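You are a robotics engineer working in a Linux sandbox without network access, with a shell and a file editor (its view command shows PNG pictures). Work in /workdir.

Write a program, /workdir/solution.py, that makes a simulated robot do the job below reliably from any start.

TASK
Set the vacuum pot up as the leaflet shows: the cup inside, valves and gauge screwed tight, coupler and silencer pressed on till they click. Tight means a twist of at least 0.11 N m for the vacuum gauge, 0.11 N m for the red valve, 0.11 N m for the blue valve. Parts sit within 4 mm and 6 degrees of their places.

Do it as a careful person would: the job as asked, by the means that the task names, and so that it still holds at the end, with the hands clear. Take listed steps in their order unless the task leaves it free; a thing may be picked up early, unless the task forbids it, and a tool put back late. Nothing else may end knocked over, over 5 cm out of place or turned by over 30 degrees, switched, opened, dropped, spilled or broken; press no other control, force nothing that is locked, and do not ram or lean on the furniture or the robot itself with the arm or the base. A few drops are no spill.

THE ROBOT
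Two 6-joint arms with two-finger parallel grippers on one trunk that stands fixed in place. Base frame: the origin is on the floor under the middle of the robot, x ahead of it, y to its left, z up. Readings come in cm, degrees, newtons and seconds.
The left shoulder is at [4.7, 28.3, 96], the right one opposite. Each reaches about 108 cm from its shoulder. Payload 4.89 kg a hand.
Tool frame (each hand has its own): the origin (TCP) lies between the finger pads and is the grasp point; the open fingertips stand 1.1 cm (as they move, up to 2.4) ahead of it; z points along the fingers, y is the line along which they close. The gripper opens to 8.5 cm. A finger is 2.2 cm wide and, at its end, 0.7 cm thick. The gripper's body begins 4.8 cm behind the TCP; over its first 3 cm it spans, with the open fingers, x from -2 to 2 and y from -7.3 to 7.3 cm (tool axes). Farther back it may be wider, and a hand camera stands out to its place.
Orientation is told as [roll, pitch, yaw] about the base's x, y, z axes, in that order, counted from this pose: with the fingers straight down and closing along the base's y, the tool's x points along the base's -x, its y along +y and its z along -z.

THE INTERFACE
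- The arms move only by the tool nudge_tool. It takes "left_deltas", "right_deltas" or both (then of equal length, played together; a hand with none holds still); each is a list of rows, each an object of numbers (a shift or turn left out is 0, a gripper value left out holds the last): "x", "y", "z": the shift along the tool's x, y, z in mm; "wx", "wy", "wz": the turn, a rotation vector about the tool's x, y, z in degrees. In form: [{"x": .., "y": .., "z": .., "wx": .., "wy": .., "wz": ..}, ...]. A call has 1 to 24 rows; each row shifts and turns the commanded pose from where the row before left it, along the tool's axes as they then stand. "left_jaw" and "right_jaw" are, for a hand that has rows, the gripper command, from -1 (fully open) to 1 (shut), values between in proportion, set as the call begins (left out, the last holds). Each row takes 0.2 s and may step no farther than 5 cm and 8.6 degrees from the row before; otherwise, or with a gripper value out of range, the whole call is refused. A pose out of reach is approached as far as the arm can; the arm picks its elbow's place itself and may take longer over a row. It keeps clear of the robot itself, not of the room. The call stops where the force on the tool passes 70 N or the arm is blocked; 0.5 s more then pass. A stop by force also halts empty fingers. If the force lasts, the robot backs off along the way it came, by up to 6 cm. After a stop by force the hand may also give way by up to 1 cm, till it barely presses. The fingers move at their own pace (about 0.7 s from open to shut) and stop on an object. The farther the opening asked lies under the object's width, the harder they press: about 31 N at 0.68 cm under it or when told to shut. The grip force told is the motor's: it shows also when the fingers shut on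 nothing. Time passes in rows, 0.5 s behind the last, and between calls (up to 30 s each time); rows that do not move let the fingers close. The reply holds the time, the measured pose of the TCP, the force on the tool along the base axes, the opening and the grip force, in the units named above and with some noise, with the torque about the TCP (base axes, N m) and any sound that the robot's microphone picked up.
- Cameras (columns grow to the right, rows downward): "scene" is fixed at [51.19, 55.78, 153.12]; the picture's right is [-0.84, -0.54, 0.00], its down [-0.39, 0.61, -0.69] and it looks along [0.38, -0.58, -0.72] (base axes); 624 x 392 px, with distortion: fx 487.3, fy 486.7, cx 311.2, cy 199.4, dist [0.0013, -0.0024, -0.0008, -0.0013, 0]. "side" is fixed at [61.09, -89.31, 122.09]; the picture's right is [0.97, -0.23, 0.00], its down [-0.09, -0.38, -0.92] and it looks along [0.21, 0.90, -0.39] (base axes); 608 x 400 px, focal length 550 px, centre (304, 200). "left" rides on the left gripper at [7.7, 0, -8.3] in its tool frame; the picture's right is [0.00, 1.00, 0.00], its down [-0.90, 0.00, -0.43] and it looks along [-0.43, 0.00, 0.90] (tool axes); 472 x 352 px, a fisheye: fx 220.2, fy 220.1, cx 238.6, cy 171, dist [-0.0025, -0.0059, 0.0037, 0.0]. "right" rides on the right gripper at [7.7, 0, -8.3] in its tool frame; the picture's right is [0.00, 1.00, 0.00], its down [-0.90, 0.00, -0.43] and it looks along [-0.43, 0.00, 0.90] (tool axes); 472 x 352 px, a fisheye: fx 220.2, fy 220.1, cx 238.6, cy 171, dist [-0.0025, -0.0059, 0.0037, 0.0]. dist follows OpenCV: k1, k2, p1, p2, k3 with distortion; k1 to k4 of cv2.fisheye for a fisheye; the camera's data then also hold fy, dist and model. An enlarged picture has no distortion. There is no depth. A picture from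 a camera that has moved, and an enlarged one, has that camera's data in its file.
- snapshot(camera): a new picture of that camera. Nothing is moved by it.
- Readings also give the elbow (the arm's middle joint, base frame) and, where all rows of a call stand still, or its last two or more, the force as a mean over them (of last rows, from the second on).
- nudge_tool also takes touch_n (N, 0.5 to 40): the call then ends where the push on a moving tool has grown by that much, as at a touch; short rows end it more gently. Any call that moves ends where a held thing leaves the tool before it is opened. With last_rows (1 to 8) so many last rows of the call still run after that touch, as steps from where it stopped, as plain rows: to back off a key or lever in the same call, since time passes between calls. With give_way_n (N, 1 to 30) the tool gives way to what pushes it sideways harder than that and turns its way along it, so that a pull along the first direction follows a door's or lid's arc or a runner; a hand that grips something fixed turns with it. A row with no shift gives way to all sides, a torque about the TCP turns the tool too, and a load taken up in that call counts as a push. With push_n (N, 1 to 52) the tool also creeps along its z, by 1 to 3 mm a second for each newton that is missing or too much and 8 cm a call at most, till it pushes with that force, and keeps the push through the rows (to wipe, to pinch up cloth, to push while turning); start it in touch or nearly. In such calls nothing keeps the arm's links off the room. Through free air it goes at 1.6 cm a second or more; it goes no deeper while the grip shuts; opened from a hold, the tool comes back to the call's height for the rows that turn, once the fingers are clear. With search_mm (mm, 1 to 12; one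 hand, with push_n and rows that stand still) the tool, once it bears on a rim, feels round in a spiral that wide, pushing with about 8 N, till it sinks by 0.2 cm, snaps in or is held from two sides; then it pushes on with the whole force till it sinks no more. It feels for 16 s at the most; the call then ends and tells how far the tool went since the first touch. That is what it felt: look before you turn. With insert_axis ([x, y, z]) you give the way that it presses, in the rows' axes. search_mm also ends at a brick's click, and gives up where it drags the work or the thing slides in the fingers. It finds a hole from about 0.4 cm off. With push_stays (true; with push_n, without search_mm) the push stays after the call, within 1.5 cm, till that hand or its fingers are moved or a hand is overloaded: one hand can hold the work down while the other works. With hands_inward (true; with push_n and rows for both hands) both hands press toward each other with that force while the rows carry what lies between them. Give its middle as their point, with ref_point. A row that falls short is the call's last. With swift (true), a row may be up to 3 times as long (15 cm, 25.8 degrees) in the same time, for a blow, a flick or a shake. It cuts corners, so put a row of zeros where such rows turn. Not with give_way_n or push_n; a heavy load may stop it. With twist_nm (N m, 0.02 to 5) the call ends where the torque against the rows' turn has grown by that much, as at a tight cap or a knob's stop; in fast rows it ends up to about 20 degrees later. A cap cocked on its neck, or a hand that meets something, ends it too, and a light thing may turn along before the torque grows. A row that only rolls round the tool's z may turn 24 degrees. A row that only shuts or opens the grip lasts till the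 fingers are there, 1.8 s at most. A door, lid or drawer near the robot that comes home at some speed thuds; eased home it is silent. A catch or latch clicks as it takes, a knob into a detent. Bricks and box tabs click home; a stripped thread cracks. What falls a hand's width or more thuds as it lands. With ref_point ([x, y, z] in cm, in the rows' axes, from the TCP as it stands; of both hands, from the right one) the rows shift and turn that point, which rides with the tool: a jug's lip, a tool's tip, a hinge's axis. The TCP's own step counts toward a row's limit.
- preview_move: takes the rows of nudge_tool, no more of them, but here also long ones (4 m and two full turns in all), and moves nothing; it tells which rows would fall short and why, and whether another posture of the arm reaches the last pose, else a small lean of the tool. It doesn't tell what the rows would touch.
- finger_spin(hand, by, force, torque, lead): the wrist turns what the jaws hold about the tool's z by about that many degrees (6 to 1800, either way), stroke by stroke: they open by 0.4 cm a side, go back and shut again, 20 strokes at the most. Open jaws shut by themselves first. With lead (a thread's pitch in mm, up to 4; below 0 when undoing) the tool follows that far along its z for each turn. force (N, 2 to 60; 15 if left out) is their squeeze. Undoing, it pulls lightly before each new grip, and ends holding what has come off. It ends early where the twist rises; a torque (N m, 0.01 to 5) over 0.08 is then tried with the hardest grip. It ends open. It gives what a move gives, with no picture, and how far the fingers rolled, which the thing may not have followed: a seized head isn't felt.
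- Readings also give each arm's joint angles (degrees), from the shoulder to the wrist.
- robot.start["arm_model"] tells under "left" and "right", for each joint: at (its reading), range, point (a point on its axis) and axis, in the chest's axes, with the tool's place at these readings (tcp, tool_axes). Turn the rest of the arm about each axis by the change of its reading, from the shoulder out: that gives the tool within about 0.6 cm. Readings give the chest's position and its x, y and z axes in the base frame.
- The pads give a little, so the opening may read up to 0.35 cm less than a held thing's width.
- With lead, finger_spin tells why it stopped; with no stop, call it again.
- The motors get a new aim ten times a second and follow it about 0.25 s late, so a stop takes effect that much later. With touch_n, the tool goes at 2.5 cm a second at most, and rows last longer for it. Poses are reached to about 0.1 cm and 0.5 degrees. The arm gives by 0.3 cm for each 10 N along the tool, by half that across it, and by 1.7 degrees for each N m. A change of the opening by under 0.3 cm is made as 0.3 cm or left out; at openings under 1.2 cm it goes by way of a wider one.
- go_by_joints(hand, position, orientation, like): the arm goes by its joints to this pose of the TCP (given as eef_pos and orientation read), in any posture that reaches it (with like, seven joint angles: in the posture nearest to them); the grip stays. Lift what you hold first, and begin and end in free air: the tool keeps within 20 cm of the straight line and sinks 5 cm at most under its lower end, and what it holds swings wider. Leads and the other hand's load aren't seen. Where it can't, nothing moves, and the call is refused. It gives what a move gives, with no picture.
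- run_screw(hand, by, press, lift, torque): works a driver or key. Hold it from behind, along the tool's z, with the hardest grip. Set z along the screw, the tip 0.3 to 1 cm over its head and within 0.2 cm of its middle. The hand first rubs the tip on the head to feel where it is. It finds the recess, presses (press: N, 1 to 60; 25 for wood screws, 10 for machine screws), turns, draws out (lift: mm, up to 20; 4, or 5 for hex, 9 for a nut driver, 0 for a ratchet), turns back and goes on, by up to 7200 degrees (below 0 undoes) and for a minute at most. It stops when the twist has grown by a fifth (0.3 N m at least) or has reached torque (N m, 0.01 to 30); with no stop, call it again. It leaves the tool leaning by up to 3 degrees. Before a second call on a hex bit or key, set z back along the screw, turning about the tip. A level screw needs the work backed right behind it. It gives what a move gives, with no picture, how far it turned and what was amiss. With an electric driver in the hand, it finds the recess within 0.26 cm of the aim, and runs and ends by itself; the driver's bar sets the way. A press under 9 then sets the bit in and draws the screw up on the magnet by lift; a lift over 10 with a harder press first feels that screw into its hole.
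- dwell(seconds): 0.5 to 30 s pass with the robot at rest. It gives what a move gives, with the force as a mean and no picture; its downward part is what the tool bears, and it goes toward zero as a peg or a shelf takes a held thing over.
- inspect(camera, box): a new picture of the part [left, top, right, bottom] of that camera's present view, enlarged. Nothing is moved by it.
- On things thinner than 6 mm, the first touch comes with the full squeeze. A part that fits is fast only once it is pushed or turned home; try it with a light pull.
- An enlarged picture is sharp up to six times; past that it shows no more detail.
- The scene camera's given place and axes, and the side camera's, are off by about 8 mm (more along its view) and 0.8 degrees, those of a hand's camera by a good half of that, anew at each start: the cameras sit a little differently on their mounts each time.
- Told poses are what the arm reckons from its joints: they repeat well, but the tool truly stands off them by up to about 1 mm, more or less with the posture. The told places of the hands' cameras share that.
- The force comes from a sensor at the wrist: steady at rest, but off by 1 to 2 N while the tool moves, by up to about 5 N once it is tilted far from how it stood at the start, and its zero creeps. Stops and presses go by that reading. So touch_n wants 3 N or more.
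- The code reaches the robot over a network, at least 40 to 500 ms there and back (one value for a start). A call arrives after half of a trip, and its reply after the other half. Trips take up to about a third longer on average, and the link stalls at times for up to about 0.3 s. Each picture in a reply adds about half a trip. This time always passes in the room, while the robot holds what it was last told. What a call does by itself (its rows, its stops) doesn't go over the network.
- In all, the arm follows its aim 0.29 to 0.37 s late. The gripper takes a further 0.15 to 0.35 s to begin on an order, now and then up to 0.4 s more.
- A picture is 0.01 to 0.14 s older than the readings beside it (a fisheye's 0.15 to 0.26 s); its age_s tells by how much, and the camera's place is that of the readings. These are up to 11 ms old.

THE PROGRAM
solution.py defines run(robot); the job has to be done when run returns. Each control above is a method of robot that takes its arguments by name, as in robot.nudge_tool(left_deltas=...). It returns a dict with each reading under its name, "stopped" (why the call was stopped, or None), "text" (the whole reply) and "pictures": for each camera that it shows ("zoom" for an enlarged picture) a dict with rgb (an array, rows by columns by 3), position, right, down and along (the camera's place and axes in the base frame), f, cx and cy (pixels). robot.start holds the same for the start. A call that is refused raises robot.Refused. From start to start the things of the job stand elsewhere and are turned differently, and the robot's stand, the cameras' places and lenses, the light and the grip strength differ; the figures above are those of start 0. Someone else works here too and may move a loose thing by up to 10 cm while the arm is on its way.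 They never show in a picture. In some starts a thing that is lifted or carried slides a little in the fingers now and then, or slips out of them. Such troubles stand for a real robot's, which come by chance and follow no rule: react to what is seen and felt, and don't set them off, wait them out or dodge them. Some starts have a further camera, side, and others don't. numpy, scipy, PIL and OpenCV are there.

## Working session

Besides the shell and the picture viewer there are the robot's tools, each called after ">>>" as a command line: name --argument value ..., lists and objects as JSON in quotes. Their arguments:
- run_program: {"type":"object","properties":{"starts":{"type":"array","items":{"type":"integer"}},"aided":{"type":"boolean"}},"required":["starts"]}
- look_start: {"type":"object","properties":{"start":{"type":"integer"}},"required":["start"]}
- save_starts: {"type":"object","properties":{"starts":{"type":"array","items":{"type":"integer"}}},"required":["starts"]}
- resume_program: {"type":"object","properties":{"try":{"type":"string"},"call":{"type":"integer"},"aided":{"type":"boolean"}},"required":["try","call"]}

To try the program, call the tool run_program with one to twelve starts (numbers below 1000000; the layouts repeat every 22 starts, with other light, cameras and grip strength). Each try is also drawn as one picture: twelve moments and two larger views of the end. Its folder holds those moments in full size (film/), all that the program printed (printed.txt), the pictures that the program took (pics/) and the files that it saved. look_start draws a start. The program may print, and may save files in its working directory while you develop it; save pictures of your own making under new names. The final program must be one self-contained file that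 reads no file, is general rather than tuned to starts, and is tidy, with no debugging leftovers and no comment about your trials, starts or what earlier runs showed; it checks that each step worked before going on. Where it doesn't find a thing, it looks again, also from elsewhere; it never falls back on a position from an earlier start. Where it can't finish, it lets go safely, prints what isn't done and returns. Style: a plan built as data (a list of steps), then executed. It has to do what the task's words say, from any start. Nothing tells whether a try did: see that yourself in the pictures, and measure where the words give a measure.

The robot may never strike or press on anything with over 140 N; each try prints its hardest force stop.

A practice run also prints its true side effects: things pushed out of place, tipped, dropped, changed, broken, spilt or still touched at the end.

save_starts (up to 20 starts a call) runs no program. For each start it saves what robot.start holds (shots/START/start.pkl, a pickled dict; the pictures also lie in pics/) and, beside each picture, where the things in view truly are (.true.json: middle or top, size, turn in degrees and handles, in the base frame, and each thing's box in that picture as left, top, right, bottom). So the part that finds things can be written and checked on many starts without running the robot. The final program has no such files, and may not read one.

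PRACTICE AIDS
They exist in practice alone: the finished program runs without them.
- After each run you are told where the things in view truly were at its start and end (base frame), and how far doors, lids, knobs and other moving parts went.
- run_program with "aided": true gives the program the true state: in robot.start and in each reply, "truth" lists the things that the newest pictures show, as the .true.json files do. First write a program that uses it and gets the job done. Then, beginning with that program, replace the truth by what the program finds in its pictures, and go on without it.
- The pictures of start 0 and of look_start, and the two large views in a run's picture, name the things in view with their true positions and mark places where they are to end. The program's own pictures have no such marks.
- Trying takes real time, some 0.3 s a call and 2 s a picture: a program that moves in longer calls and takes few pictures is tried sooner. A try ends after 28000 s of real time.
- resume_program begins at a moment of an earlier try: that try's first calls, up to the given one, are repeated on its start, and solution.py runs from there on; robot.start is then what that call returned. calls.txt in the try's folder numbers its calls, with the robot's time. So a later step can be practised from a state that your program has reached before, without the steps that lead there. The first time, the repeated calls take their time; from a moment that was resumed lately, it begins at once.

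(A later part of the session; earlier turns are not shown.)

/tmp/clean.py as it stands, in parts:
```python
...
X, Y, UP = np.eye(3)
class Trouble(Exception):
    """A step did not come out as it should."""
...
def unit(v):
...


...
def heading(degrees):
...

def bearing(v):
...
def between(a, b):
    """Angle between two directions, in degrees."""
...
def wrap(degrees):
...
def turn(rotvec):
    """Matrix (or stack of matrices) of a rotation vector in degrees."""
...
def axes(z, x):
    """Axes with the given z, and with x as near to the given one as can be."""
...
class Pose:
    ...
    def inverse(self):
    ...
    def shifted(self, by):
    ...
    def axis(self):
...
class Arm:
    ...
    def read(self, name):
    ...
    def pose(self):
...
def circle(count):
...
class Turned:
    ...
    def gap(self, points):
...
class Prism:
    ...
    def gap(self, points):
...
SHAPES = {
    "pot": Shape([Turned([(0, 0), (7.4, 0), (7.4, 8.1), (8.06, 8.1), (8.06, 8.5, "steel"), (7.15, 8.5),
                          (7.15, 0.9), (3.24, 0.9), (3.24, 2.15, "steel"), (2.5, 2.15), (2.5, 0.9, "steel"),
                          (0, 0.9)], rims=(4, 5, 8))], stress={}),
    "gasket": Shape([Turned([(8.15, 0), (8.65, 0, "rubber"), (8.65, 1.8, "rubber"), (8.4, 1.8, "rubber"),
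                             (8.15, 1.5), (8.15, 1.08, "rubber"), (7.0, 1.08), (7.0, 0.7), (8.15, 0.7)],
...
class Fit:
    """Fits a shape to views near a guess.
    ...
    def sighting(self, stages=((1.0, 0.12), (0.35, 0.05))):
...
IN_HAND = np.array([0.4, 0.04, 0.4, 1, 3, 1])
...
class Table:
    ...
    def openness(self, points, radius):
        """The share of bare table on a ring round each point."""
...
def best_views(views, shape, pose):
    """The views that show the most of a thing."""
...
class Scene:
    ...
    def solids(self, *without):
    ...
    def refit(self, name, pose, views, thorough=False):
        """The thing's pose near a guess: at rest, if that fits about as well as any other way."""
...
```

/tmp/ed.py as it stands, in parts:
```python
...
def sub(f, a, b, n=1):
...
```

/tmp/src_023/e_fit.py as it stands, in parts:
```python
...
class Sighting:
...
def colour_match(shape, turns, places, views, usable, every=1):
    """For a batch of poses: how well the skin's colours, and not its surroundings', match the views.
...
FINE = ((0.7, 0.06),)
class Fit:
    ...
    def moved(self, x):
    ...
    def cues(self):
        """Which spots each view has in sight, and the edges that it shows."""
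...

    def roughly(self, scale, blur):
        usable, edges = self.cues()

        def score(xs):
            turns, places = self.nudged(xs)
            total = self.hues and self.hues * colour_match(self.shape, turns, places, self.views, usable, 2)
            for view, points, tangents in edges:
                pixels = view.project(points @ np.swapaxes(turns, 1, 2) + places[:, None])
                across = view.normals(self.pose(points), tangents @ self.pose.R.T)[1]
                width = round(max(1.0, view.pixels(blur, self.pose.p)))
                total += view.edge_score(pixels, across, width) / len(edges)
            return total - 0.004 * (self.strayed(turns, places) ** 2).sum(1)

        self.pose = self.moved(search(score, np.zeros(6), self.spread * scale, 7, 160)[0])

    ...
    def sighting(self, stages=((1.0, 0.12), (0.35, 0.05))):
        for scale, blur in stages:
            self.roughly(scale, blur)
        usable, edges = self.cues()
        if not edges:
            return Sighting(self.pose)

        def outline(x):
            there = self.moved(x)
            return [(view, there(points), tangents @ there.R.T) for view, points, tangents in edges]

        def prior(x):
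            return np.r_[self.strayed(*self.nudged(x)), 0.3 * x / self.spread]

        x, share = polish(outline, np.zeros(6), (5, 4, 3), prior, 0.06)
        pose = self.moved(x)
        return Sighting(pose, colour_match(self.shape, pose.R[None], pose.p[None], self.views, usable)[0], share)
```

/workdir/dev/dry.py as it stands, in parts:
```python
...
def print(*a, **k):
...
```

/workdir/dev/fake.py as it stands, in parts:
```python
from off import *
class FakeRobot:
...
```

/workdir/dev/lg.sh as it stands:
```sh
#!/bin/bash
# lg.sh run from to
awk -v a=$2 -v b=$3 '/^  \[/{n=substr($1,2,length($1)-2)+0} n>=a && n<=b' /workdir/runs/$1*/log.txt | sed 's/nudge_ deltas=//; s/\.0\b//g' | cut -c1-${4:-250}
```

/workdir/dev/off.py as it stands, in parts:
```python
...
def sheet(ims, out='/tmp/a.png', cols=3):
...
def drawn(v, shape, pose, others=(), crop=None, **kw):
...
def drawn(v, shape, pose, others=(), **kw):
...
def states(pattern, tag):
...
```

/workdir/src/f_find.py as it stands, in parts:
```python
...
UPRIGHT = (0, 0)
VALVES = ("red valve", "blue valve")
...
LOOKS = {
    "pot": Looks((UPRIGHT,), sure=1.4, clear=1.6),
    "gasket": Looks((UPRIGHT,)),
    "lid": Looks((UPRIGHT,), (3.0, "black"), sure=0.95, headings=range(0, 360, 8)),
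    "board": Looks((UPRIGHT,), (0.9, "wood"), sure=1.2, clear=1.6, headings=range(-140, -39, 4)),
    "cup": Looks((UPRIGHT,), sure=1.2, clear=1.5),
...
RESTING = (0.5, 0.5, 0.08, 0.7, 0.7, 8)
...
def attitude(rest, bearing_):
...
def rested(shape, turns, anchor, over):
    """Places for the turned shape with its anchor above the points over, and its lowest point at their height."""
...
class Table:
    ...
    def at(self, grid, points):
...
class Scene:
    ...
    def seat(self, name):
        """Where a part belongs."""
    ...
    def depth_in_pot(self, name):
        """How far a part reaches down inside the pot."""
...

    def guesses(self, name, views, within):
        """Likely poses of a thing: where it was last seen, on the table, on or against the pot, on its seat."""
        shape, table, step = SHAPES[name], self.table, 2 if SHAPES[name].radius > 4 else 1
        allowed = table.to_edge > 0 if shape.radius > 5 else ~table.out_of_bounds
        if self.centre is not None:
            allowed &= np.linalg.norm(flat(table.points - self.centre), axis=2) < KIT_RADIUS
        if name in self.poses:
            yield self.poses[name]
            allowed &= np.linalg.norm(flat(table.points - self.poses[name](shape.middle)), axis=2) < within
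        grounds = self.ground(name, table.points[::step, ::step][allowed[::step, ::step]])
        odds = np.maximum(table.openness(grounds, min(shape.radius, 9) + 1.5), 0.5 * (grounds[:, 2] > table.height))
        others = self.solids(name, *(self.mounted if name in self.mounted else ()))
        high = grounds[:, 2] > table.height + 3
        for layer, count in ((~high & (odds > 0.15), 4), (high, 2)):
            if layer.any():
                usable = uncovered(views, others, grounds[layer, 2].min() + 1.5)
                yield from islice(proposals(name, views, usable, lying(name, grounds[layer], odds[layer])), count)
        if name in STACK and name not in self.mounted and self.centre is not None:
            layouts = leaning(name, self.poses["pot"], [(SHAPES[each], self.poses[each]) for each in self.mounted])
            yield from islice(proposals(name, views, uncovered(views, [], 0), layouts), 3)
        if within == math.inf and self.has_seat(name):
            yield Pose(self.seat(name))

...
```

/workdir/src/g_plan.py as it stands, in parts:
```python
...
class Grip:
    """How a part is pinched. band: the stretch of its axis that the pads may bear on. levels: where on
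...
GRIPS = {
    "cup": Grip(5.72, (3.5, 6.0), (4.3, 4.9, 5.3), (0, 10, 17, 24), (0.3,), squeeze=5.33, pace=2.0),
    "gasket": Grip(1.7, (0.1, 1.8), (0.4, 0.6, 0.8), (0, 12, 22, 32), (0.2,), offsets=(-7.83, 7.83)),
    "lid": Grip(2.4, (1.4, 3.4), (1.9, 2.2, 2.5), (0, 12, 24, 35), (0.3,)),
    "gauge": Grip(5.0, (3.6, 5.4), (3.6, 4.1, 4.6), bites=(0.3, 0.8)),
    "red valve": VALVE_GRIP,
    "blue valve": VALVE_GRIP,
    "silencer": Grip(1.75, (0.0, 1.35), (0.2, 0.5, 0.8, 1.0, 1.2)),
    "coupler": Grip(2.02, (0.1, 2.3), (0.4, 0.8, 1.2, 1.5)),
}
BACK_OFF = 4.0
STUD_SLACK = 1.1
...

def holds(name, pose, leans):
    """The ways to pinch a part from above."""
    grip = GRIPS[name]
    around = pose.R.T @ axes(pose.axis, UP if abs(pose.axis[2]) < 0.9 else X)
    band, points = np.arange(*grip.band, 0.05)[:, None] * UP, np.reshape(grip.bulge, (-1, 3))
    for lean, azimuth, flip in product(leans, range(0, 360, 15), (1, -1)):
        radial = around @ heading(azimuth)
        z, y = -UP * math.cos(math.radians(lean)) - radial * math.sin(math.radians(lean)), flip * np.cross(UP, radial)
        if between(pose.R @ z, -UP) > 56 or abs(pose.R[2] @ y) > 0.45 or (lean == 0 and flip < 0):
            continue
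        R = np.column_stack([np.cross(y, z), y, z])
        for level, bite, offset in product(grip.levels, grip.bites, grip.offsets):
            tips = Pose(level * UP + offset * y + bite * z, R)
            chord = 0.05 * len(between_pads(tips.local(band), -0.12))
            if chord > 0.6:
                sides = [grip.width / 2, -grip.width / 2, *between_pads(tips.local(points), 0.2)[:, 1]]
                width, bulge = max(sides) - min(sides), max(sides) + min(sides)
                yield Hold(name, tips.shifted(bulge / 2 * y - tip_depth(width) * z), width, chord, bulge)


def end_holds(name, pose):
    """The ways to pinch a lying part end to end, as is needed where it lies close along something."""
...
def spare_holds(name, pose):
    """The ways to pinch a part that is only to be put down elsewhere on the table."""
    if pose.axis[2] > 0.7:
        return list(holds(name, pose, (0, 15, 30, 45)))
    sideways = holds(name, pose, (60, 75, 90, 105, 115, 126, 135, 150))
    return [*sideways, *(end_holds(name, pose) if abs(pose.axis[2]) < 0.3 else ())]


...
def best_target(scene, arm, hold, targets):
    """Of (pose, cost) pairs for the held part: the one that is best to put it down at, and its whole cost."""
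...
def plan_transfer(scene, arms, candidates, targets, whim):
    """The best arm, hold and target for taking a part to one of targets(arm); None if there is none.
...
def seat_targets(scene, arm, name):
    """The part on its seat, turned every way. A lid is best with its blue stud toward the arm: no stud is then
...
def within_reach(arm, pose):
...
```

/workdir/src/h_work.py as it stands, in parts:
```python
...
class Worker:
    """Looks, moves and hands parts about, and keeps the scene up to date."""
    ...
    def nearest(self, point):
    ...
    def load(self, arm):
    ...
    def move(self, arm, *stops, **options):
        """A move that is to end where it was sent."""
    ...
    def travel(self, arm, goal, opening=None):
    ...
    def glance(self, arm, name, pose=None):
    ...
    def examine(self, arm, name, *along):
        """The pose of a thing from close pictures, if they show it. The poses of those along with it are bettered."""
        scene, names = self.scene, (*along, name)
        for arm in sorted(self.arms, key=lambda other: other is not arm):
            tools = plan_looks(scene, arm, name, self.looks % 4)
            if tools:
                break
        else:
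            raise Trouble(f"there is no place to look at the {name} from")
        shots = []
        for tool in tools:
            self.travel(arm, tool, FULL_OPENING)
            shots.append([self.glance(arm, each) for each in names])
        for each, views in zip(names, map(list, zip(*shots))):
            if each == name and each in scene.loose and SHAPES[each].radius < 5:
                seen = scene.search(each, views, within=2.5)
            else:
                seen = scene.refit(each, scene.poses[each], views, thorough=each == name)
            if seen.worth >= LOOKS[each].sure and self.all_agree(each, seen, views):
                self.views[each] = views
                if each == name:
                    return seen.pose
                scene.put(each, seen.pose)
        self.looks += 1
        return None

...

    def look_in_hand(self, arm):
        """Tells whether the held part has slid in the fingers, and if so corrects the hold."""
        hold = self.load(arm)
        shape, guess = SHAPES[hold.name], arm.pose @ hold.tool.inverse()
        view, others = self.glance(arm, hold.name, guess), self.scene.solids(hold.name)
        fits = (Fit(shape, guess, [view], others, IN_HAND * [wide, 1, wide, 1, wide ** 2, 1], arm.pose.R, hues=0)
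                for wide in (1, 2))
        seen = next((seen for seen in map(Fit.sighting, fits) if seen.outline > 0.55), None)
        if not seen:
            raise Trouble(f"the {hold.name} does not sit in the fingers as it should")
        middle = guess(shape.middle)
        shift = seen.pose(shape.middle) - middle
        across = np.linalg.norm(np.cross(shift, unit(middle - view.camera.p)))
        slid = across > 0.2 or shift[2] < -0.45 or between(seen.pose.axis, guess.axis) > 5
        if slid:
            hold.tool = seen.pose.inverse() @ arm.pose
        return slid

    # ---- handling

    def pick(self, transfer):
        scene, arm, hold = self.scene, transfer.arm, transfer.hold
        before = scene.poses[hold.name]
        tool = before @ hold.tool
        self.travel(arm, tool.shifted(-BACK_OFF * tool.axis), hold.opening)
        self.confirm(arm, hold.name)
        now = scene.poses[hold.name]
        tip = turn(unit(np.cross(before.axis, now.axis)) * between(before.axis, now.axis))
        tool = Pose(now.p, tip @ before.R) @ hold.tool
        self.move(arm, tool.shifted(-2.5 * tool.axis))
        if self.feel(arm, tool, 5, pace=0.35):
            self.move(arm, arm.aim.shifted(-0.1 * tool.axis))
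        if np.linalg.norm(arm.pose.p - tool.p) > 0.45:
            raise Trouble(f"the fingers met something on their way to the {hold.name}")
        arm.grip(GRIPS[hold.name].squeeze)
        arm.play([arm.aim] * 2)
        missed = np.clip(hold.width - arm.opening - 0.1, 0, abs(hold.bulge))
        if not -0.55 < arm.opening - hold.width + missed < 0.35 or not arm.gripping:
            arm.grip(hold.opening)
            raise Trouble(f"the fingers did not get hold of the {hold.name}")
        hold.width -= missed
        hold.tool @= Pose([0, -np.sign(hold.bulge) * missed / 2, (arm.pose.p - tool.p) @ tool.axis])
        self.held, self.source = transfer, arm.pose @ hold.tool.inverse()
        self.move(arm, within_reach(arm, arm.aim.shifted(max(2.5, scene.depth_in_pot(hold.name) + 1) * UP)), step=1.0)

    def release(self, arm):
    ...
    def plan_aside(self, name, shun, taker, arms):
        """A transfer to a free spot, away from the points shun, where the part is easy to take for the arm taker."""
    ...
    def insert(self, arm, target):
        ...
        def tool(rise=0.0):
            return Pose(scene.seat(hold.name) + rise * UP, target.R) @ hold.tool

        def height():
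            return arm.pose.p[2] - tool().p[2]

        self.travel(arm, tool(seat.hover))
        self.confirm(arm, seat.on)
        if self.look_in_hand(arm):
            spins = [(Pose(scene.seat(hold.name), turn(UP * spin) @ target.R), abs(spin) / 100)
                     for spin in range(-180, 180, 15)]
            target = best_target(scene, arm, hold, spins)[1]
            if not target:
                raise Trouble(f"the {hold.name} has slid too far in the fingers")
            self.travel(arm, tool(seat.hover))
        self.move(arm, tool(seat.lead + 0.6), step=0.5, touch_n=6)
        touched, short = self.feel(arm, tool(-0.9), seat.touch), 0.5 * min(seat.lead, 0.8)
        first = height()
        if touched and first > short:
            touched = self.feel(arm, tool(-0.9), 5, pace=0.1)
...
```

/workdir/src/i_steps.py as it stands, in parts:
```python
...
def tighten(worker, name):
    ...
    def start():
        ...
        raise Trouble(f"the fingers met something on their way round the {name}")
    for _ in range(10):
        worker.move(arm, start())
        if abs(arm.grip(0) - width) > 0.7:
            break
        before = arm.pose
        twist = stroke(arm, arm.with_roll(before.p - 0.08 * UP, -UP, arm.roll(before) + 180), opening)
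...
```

View /tmp/a.png

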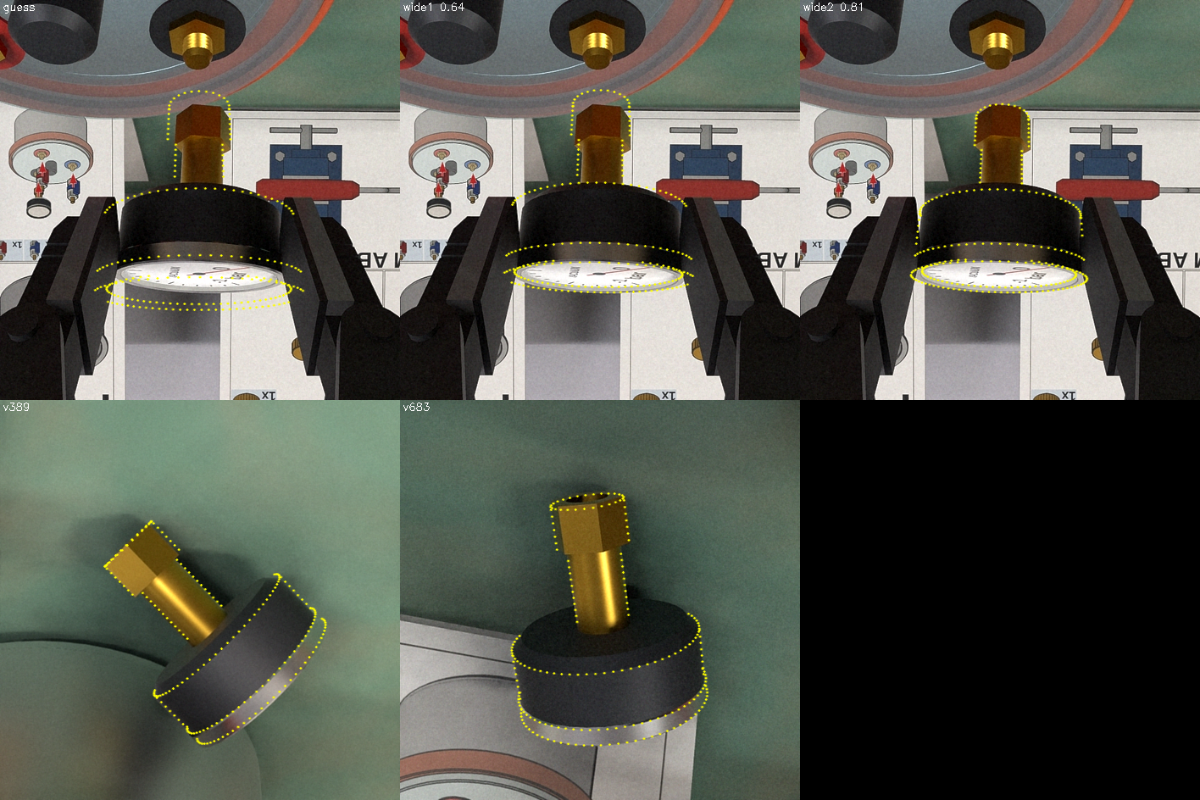

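```bash
cd /workdir; dev/lg.sh 026_start49 56 68 200; grep -n "PLAN blue" runs/026_start55/log.txt | cut -c1-200; dev/lg.sh 026_start55 255 284 200 | grep -v "right=3 \|left=3 " | cut -c1-190; grep -h "INHAND True" runs/026*/log.txt
```

```text
  [56] 123.9 L nudge_ left=8 touch_n=5 [71.65, 25.41, 80.75] [-0.1, -24.1, -15.2] F [0.3, 0.1, 0.8] M [-0.01, 0.11, 0.01] w 6.91 0.1 | 
  [57] 125.4 L nudge_ left=1 jaw=-0.25 [71.64, 25.43, 80.78] [-0.1, -24.1, -15.2] F [0.3, 0.5, 1.1] M [-0.06, 0.1, -0.01] w 5.48 17.5 | 
  [58] 126.6 L nudge_ left=2 [71.64, 25.43, 80.79] [-0.1, -24.1, -15.2] F [0.2, 0.2, 0.9] M [-0.04, 0.08, 0] w 5.48 34.5 | 
  [59] 128.4 L nudge_ left=5 [71.61, 25.41, 83.28] [-0.1, -24.1, -15.2] F [0.5, 0, -1] M [0, 0.1, 0] w 5.48 35 | 
  [60] 134.3 L nudge_ left=24 [94.37, 6.97, 91.54] [-0.1, -23.8, -14.7] F [-0.4, 0.7, -0.9] M [-0.1, 0, -0.03] w 5.48 33.6 | 
  [61] 136.1 L nudge_ left=5 [96.43, 3.7, 90.52] [-0.1, -23.8, -14.8] F [-0.1, 0.3, -0.5] M [-0.04, 0.06, 0] w 5.48 34.1 | 
CONFIRM pot [96.95  3.43 78.16] t0 v062
INHAND True before cup [97.09  3.52 86.66] t0 | after cup [97.05  3.55 87.13] t0 v063
TROUBLE the cup has slid too far in the fingers @ insert<<genexpr><seat<run<run<<module>
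PRINT Trouble with the cup in the pot: the cup has slid too far in the fingers. (call 63, cpu 51)
  [64] 143.6 L nudge_ left=24 [71.69, 25.42, 82.31] [-0.1, -24.1, -15.2] F [0.2, 0.2, -0.2] M [-0.01, 0.11, 0] w 5.48 34.2 | 
  [65] 144.6 L nudge_ left=1 [71.7, 25.43, 82.32] [-0.1, -24.1, -15.2] F [0.2, 0.4, -0.1] M [-0.04, 0.11, -0.01] w 5.48 34.6 | 
INHAND False before cup [72.34 25.27 78.93] t0 | after cup [72.34 25.27 78.93] t0 v066
  [67] 146.6 L nudge_ left=3 [71.58, 25.42, 81.54] [-0.1, -24.1, -15.2] F [0, -0.2, -0.5] M [0.02, 0.07, 0.03] w 5.48 34.3 | 
  [68] 149 L nudge_ left=22 touch_n=4 [71.69, 25.43, 80.46] [-0.1, -24.1, -15.2] F [0.3, 0.1, 0.6] M [-0.06, 0.04, 0.01] w 5.48 34.3 | stopped in row 9 (left hand): the force on the tool changed by as
227:PLAN blue valve right cost 0.53 chord 1.7 w 2.8 open 4.0 tilt 15/74 roll 5/0 slack 5.9/13.7 room 0.55/1.61 [-0.76 -1.89  3.14] to [79.94 19.06 84.89] 6s
235:PLAN blue valve right cost 0.51 chord 2.1 w 2.6 open 3.8 tilt 21/74 roll 13/0 slack 4.9/13.2 room 0.55/1.25 [-0.96 -1.23  2.42] to [79.78 19.12 84.89] 2s
  [257] 689.8 R nudge_ right=5 touch_n=6 [78.38, 18.36, 88.55] [0.1, -75.3, 29.8] F [0.7, 0.9, -1.1] M [0, 0.01, -0.1] w 2.15 37 | 
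  [258] 692.7 R nudge_ right=11 touch_n=4 [78.38, 18.29, 87.23] [0, -74.7, 30.3] F [1.1, 1, -0.3] M [-0.02, -0.09, -0.05] w 2.15 36.8 | stopped in row 10 (right hand): the force on the tool 
  [259] 694.3 R nudge_ right=1 jaw=0.11 [78.38, 18.29, 87.23] [0, -74.7, 30.3] F [0.9, 0.9, -0.4] M [0.01, 0, -0.09] w 3.76 0 | 
  [260] 696.4 R nudge_ right=5 [75.05, 16.35, 88.27] [0, -74.7, 30.3] F [1.2, 0.8, -0.7] M [0.04, -0.01, -0.08] w 3.76 0.1 | 
  [261] 699.5 R nudge_ right=10 [77.09, 13.51, 96.33] [-0.1, -27.6, 64.5] F [-0.5, 0.4, -0.3] M [-0.03, -0.05, -0.04] w 3.76 0 | 
  [262] 701.4 R nudge_ right=1 jaw=-1 [77.09, 13.51, 96.33] [-0.1, -27.7, 64.4] F [-0.4, 0.5, -0.4] M [-0.04, -0.04, -0.05] w 8.51 0.1 | 
  [265] 705.5 R nudge_ right=9 [75.89, 18.1, 97.48] [0.2, -14.3, 14.9] F [0.3, 0.1, 0.1] M [0, 0.03, -0.01] w 8.51 0.1 | 
EXAMINE lid [84.11 20.35 84.74] t0 0.63+0.90 moved 0.06 v263 v266
EXAMINE blue valve [79.54 19.21 87.66] t0 0.44+0.68 moved 0.47 v264 v267
  [268] 715.8 R nudge_ right=19 [47.78, -52.37, 105.19] [0, -0.4, 0] F [0.5, 0.4, -0.1] M [-0.06, 0.07, -0.01] w 8.51 0 | 
  [270] 719.9 L nudge_ left=1 jaw=-0.01 [47.87, 52.37, 105] [0.3, -0.2, 0.1] F [0.1, -0.3, -0.1] M [0.05, 0.01, -0.01] w 4.32 0 | 
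  [271] 725.8 L nudge_ left=24 [79.73, 19.14, 93.97] [0, 0.2, 157.8] F [-0.9, -0.6, -0.5] M [0.07, -0.11, -0.02] w 4.32 0.1 | 
  [272] 727 L nudge_ left=1 [79.73, 19.15, 93.97] [0, 0.2, 157.8] F [-0.4, -0.6, -0.5] M [0.08, -0.06, -0.02] w 4.32 0.1 | 
  [273] 730.5 L nudge_ left=12 touch_n=5 [79.75, 19.16, 89.83] [0, -0.3, 157.8] F [-0.7, -0.6, -0.3] M [0.07, -0.11, -0.01] w 4.32 0.1 | 
  [275] 733.7 L nudge_ left=1 jaw=1 [79.75, 19.23, 89.91] [-0.1, -0.3, 157.9] F [-0.1, 2.4, 0.2] M [0.08, -0.1, 0.01] w 2.81 37.1 | 
  [276] 735.3 L nudge_ left=1 jaw=-0.01 [79.73, 19.14, 89.91] [-0.1, -0.3, 157.9] F [-0.2, -0.7, -0.8] M [0.09, -0.03, -0.02] w 4.29 0 | 
  [277] 737.4 L nudge_ left=5 [79.7, 19.14, 93.85] [-0.1, -0.3, 157.9] F [-0.3, -0.7, -1] M [0.1, -0.03, -0.03] w 4.29 0 | 
  [278] 743.2 L nudge_ left=22 [75.94, 18.65, 97.53] [-0.1, -14.3, 7.8] F [-0.3, -0.1, -0.7] M [0.04, -0.08, -0.02] w 4.29 0.1 | 
  [279] 745 L nudge_ left=1 jaw=-1 [75.94, 18.66, 97.53] [-0.1, -14.3, 7.8] F [0.1, -0.5, -0.5] M [0.1, -0.01, -0.01] w 8.51 0 | 
  [282] 749.9 L nudge_ left=12 [78.17, 22.77, 97.6] [0.3, -14.5, -67.5] F [-0.8, -0.6, -0.8] M [0.06, -0.14, 0.02] w 8.51 0.1 | 
EXAMINE lid [84.11 20.14 84.71] t0 0.61+0.89 moved 0.22 v280 v283
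EXAMINE blue valve [79.61 18.92 87.63] t0 0.40+0.68 moved 0.06 v281 v284
TROUBLE the blue valve did not get tight @ tighten<run<run<<module><_run_code<_run_module_as_main
PRINT Trouble with the blue valve tight on the blue stud: the blue valve did not get tight. (call 284, cpu 159)
INHAND True before gauge [87.96 35.46 90.15] t0 | after gauge [88.74 35.51 89.6 ] t2 v294
INHAND True before gasket [84.54 -3.75 85.22] t0 | after gasket [84.55 -3.74 84.76] t1 v124
INHAND True before cup [97.09  3.52 86.66] t0 | after cup [97.05  3.55 87.13] t0 v063
INHAND True before blue valve [80.43 18.82 90.19] t0 | after blue valve [80.46 18.95 90.42] t3 v260
INHAND True before coupler [ 88.37 -23.28  94.07] t0 | after coupler [ 88.21 -23.58  93.62] t1 v522
```

```bash
cd /workdir/dev; export OMP_NUM_THREADS=1; cat > x.py <<'EOF'
exec(open('off.py').read())
ims=[]; sh=SHAPES['blue valve']
for d in states('026_start55','examineblu'):
    print(d['id'], bearing(d['guess'].R[:,0]), bearing(d['found'].R[:,0]), between(d['found'].axis,UP))
    if len(ims)<6: ims+=[drawn(v,sh,d['found']) for v in d['V']]
d=next(states('026_start49','inhand')); v=d['V'][0]; g=d['guess']; sh=SHAPES['cup']
s=Fit(sh,g,[v],d['scene'].solids('cup'),IN_HAND,v.tool.R,hues=0).sighting(); print(s.outline)
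ims+=[drawn(v,sh,g),drawn(v,sh,s.pose)]
sheet([cv2.resize(i,(330,330)) for i in ims],cols=4)
EOF
python3 x.py
```

```text
026_start55:162 -67.41811157665082 -66.15022043699526 90.98608830433852
026_start55:244 -66.15022043699526 -65.88554199331719 90.34116995116246
026_start55:267 -14.689674795309429 164.9235460854058 0.12314213741010516
026_start55:284 165.8111004382234 165.07902340599873 0.19368112102075224
026_start55:502 164.37985520585863 46.142397344034286 0.08473142947577152
026_start55:558 46.142397344034286 46.47863897084347 0.24476854703702045
026_start55:597 47.131128374984364 45.74333517458343 0.27635790422007445
026_start55:612 45.74333517458342 46.85875289665087 0.501733650884502
0.7175925925925926
```

View /tmp/a.png

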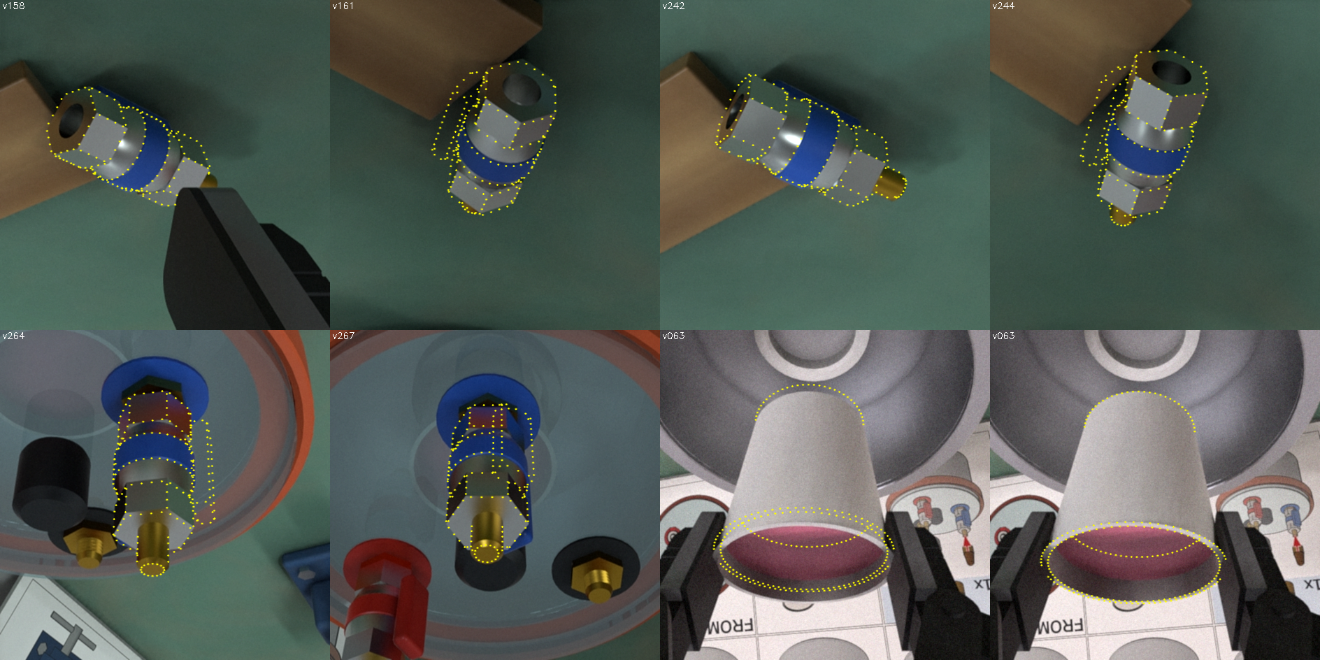

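```bash
cd /workdir/dev; export OMP_NUM_THREADS=1; cat > x.py <<'EOF'
from ed import sub
s=open('../src/h_work.py').read()
a=s.index('    def look_in_hand('); b=s.index('    # ---- handling')
new='''    def look_in_hand(self, arm):
        """Corrects the hold if the part has slid in the fingers, and tells by how much (cm)."""
        def sighting(near, wide):
            spread = IN_HAND * [wide, 1, wide, 1, wide ** 2, 1]
            return Fit(shape, near, [view], self.scene.solids(hold.name), spread, arm.pose.R, hues=0).sighting()

        def slide(seen):
            shift, tip = seen.pose(shape.middle) - middle, between(seen.pose.axis, guess.axis)
            across = np.linalg.norm(np.cross(shift, unit(middle - view.camera.p)))
            return np.linalg.norm(shift) + 0.04 * tip if across > 0.2 or shift[2] < -0.45 or tip > 5 else 0.0

        hold = self.load(arm)
        shape, guess = SHAPES[hold.name], arm.pose @ hold.tool.inverse()
        view, middle = self.glance(arm, hold.name, guess), guess(shape.middle)
        seen = sighting(guess, 1)
        if seen.outline < 0.65 or slide(seen):
            seen = max([seen] + [sighting(near, 2.2) for near in (guess, seen.pose)],
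                       key=lambda option: option.outline - 0.04 * slide(option))
        if seen.outline < 0.55:
            raise Trouble(f"the {hold.name} does not sit in the fingers as it should")
        if slide(seen):
            hold.tool = seen.pose.inverse() @ arm.pose
        return slide(seen)

'''
open('../src/h_work.py','w').write(s[:a]+new+s[b:])
sub('h_work.py','''        if self.look_in_hand(arm):
            spins = [(Pose(scene.seat(hold.name), turn(UP * spin) @ target.R), abs(spin) / 100)
                     for spin in range(-180, 180, 15)]
            target = best_target(scene, arm, hold, spins)[1]
            if not target:
                raise Trouble(f"the {hold.name} has slid too far in the fingers")
            self.travel(arm, tool(seat.hover))
''','''        slide = self.look_in_hand(arm)
        if slide > 0.7:
            spins = [(Pose(scene.seat(hold.name), turn(UP * spin) @ target.R), abs(spin) / 100)
                     for spin in range(-180, 180, 15)]
            target = best_target(scene, arm, hold, spins)[1]
            if not target or slide > 1.5:
                raise Trouble(f"the {hold.name} has slid too far in the fingers")
        if slide:
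            self.travel(arm, tool(seat.hover))
''')
sub('h_work.py','''        self.held, self.source = transfer, arm.pose @ hold.tool.inverse()
        self.move(arm, within_reach(arm, arm.aim.shifted(max(2.5, scene.depth_in_pot(hold.name) + 1) * UP)), step=1.0)
''','''        self.held, self.source, gripped = transfer, arm.pose @ hold.tool.inverse(), arm.opening
        self.move(arm, within_reach(arm, arm.aim.shifted(max(2.5, scene.depth_in_pot(hold.name) + 1) * UP)), step=1.0)
        if arm.opening < gripped - 0.25:
            raise Trouble(f"the {hold.name} has slid in the fingers")
''')
sub('h_work.py','''            if seen.worth >= LOOKS[each].sure and self.all_agree''','''            if each in VALVES and seen.pose:
                seen = scene.with_lever(each, seen, views)
            if seen.worth >= LOOKS[each].sure and self.all_agree''')
sub('f_find.py','''    def guesses(self''','''    def with_lever(self, name, seen, views):
        """A valve's sighting, turned to where its lever fits best; that may be hidden behind the body."""
        fits = [Fit(SHAPES[name], seen.pose @ Pose(np.zeros(3), turn(UP * spin)), views, self.solids(name), RESTING)
                for spin in range(0, 360, 24)]
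        best = max(fits, key=lambda fit: fit.colour(fit.pose, fit.cues()[0]))
        return seen if best is fits[0] else max(seen, best.sighting(FINE), key=lambda option: option.worth)

    def guesses(self''')
sub('e_fit.py','''        pose = self.moved(x)
        return Sighting(pose, colour_match(self.shape, pose.R[None], pose.p[None], self.views, usable)[0], share)''','''        return Sighting(self.moved(x), self.colour(self.moved(x), usable), share)''')
sub('e_fit.py','''    def roughly(self''','''    def colour(self, pose, usable):
        return colour_match(self.shape, pose.R[None], pose.p[None], self.views, usable)[0]

    def roughly(self''')
sub('i_steps.py','''    for _ in range(10):
        worker.move(arm, start())
        if abs(arm.grip(0) - width) > 0.7:
            break
''','''    for _ in range(12):
        worker.move(arm, start())
        excess = arm.grip(0) - width
        if SHAPES[name].keyed and 0.45 < excess < 1.0:
            arm.grip(opening)
            lever = turn(70 * UP) @ lever
            continue
        if abs(excess) > 0.7:
            break
''')
sub('g_plan.py','''def holds(name, pose, leans):
    """The ways to pinch a part from above."""
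    grip = GRIPS[name]
''','''def holds(name, pose, leans, grips=GRIPS):
    """The ways to pinch a part from above."""
    grip = grips[name]
''')
sub('g_plan.py','''BACK_OFF = 4.0''','''STEM_GRIPS = {"gauge": Grip(1.8, (0.0, 1.2), (0.3, 0.6, 0.9), bites=(0.3, 0.6, 0.8)),
              "coupler": Grip(0.8, (3.0, 4.5), (3.6, 4.0), bites=(0.4, 0.7))}
BACK_OFF = 4.0''')
sub('g_plan.py','''    sideways = holds(name, pose, (60, 75, 90, 105, 115, 126, 135, 150))
    return [*sideways, *(end_holds(name, pose) if abs(pose.axis[2]) < 0.3 else ())]''','''    sideways = [hold for grips in (GRIPS, STEM_GRIPS) if name in grips
                for hold in holds(name, pose, (30, 45, 60, 75, 90, 105, 115, 126, 135, 150), grips)]
    return [*sideways, *(end_holds(name, pose) if abs(pose.axis[2]) < 0.3 else ())]''')
EOF
python3 x.py; cat > mc.py <<'EOF'
"""Monte Carlo: small parts dropped round the slid pot."""
exec(open('off.py').read()); exec(open('fake.py').read().replace('from off import *', ''))
class Dry:
    def __init__(s): s.start = FakeRobot(0).start
rng=np.random.default_rng(int(sys.argv[1])); N=int(sys.argv[2])
pool=[d for d in states('026_start[456]*','plan') if d['name'] in ('gauge','red valve','blue valve','silencer','coupler') and 'lid' in d['mounted'] and d['name'] not in d['mounted']]
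W=Worker(Dry()); out=[]
for it in range(N):
    d=pool[rng.integers(len(pool))]; sc=d['scene']; name=d['name']; sh=SHAPES[name]; old=sc.poses[name]; W.scene=sc
    while True:
        r=rng.uniform(8,22); a=rng.uniform(0,360); rest=[x for x in LOOKS[name].rests if x!=UPRIGHT]; rest=rest[0] if name=='gauge' else rest[rng.integers(len(rest))]
        R=attitude(rest,rng.uniform(0,360)); p=sc.poses['pot'].p+r*heading(a); pose=Pose(rested(sh,R,sh.middle,p),R)
        if gap(pose(np.vstack([sh.hull,sh.spots])),sc.solids(name)).min()>0 and sc.table.at(sc.table.to_edge,p)>1.5 and sc.table.at(sc.table.to_clutter,p)>1 and p[0]<104: break
    sc.poses[name]=pose; t=time.time()
    T=plan_transfer(sc,W.arms,holds(name,pose,GRIPS[name].leans),lambda arm:list(seat_targets(sc,arm,name)),W.whim); res='direct'
    if not T:
        T=W.plan_aside(name,pose(sh.hull),W.nearest(sc.seat(name)),W.arms); res='aside %.1f'%T.hold.width if T else 'NONE'
    print(d['id'],name,'r %.0f a %.0f'%(r,wrap(a)),p[:2].round(),len(sc.mounted),res,'%.0fs'%(time.time()-t),flush=True)
    if not T: pickle.dump((d['id'],name,pose.p,pose.R),open(f'/tmp/dead_{sys.argv[1]}_{it}.pkl','wb'))
    sc.poses[name]=old
EOF
rm -f /tmp/dead_*; (timeout 500 python3 mc.py 1 70 > /tmp/m1.txt 2>&1 &); timeout 500 python3 mc.py 2 70 > /tmp/m2.txt 2>&1; sleep 10; cat /tmp/m1.txt /tmp/m2.txt | awk '{print $(NF-1)}' | sort | uniq -c; grep -h NONE /tmp/m1.txt /tmp/m2.txt
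```

```text
     15 1.8
      3 2.0
      2 2.2
      1 2.7
      7 2.8
      1 4.5
      3 5.0
      5 5.4
     36 NONE
     67 direct
026_start49:401 gauge r 16 a 10 [104.  40.] 6 NONE 1s
026_start45:332 red valve r 11 a 29 [95. 36.] 5 NONE 2s
026_start49:209 red valve r 21 a 54 [101.  54.] 4 NONE 1s
026_start54:417 red valve r 14 a 2 [100.  30.] 6 NONE 2s
026_start47:723 silencer r 9 a -132 [71. -9.] 8 NONE 9s
026_start54:153 red valve r 11 a -1 [98. 29.] 4 NONE 2s
026_start53:419 gauge r 12 a -83 [86.  9.] 6 NONE 2s
026_start45:164 red valve r 14 a -21 [99. 26.] 4 NONE 2s
026_start45:164 red valve r 11 a -34 [95. 25.] 4 NONE 2s
026_start45:741 gauge r 12 a 48 [94. 40.] 6 NONE 1s
026_start47:233 red valve r 21 a -17 [98. -8.] 4 NONE 2s
026_start45:193 blue valve r 13 a 48 [95. 41.] 4 NONE 2s
026_start53:503 gauge r 19 a -30 [101.  12.] 6 NONE 1s
026_start45:332 red valve r 10 a 100 [84. 41.] 5 NONE 2s
026_start50:323 gauge r 14 a -19 [ 96. -17.] 6 NONE 1s
026_start45:704 gauge r 11 a 88 [86. 42.] 6 NONE 1s
026_start55:553 silencer r 12 a -67 [89.  9.] 8 NONE 5s
026_start47:723 silencer r 17 a -12 [94. -5.] 8 NONE 5s
026_start60:464 silencer r 10 a 38 [ 93. -14.] 7 NONE 6s
026_start54:161 red valve r 17 a -61 [95. 15.] 4 NONE 2s
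026_start53:438 gauge r 15 a -13 [99. 18.] 6 NONE 1s
026_start45:677 gauge r 16 a 15 [101.  35.] 6 NONE 1s
026_start45:164 red valve r 14 a 109 [82. 45.] 4 NONE 2s
026_start53:494 gauge r 17 a -35 [98. 11.] 6 NONE 1s
026_start60:464 silencer r 11 a -162 [ 75. -23.] 7 NONE 7s
026_start45:677 gauge r 19 a 42 [100.  44.] 6 NONE 1s
026_start45:732 gauge r 11 a -129 [79. 22.] 6 NONE 2s
026_start49:328 blue valve r 11 a 55 [95. 46.] 5 NONE 2s
026_start45:685 gauge r 11 a 27 [96. 36.] 6 NONE 1s
026_start49:567 silencer r 10 a 55 [94. 45.] 8 NONE 3s
026_start49:401 gauge r 12 a 20 [100.  41.] 6 NONE 1s
026_start55:553 silencer r 20 a 18 [103.  26.] 8 NONE 4s
026_start60:396 coupler r 11 a 20 [ 96. -16.] 7 NONE 4s
026_start60:154 red valve r 13 a -40 [ 96. -28.] 4 NONE 2s
026_start45:704 gauge r 15 a 112 [81. 45.] 6 NONE 2s
026_start60:316 gauge r 11 a -70 [ 90. -30.] 6 NONE 1s
```

```bash
cd /workdir/dev; export OMP_NUM_THREADS=1; cat > x.py <<'EOF'
exec(open('off.py').read())
sh=SHAPES['gauge']; true=Pose([99.958,24.717,75.058],axes([0.85,0.37,0.375],UP)); ims=[]
for d in list(states('026_start45','update'))[2:6]:
    sc=d['scene']; t=sc.table; a=true(LOOKS['gauge'].anchor_point)[None]
    vs=best_views(d['V'],sh,true); seen=sc.refit('gauge',true,vs)
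    print(d['id'],a,'oob',t.at(t.out_of_bounds,a),t.at(t.out_of_bounds,a-[2,0,0]),t.at(t.out_of_bounds,a-[4,0,0]),'edge',t.at(t.to_edge,a),'open',t.openness(a,sh.radius+1.5),'worth %.2f %.2f'%(seen.colour,seen.outline),[v.name for v in vs])
    im=np.dstack([t.out_of_bounds*160, t.green*120, (t.to_clutter==0)*200]).astype(np.uint8)
    c=((a[0,:2]-t.CORNER)/t.CELL).astype(int); cv2.circle(im,(int(c[1]),int(c[0])),3,(255,255,255),1)
    ims+=[cv2.resize(im[::-1,::-1][:140,:180],(330,330),interpolation=0), cv2.resize(drawn(vs[0],sh,true),(330,330))]
sheet(ims,cols=4)
EOF
python3 x.py
```

```text
026_start45:332 [[103.868  26.419  76.783]] oob [ True] [ True] [False] edge [14.598] open [0.438] worth 0.64 0.85 ['v321', 'v318']
026_start45:370 [[103.868  26.419  76.783]] oob [ True] [ True] [False] edge [10.] open [0.375] worth 0.53 0.89 ['v357', 'v360']
026_start45:402 [[103.868  26.419  76.783]] oob [ True] [ True] [False] edge [7.697] open [0.688] worth 0.57 0.81 ['v389', 'v386', 'v392']
026_start45:421 [[103.868  26.419  76.783]] oob [ True] [ True] [False] edge [15.] open [0.438] worth 0.64 0.83 ['v421', 'v418']
```

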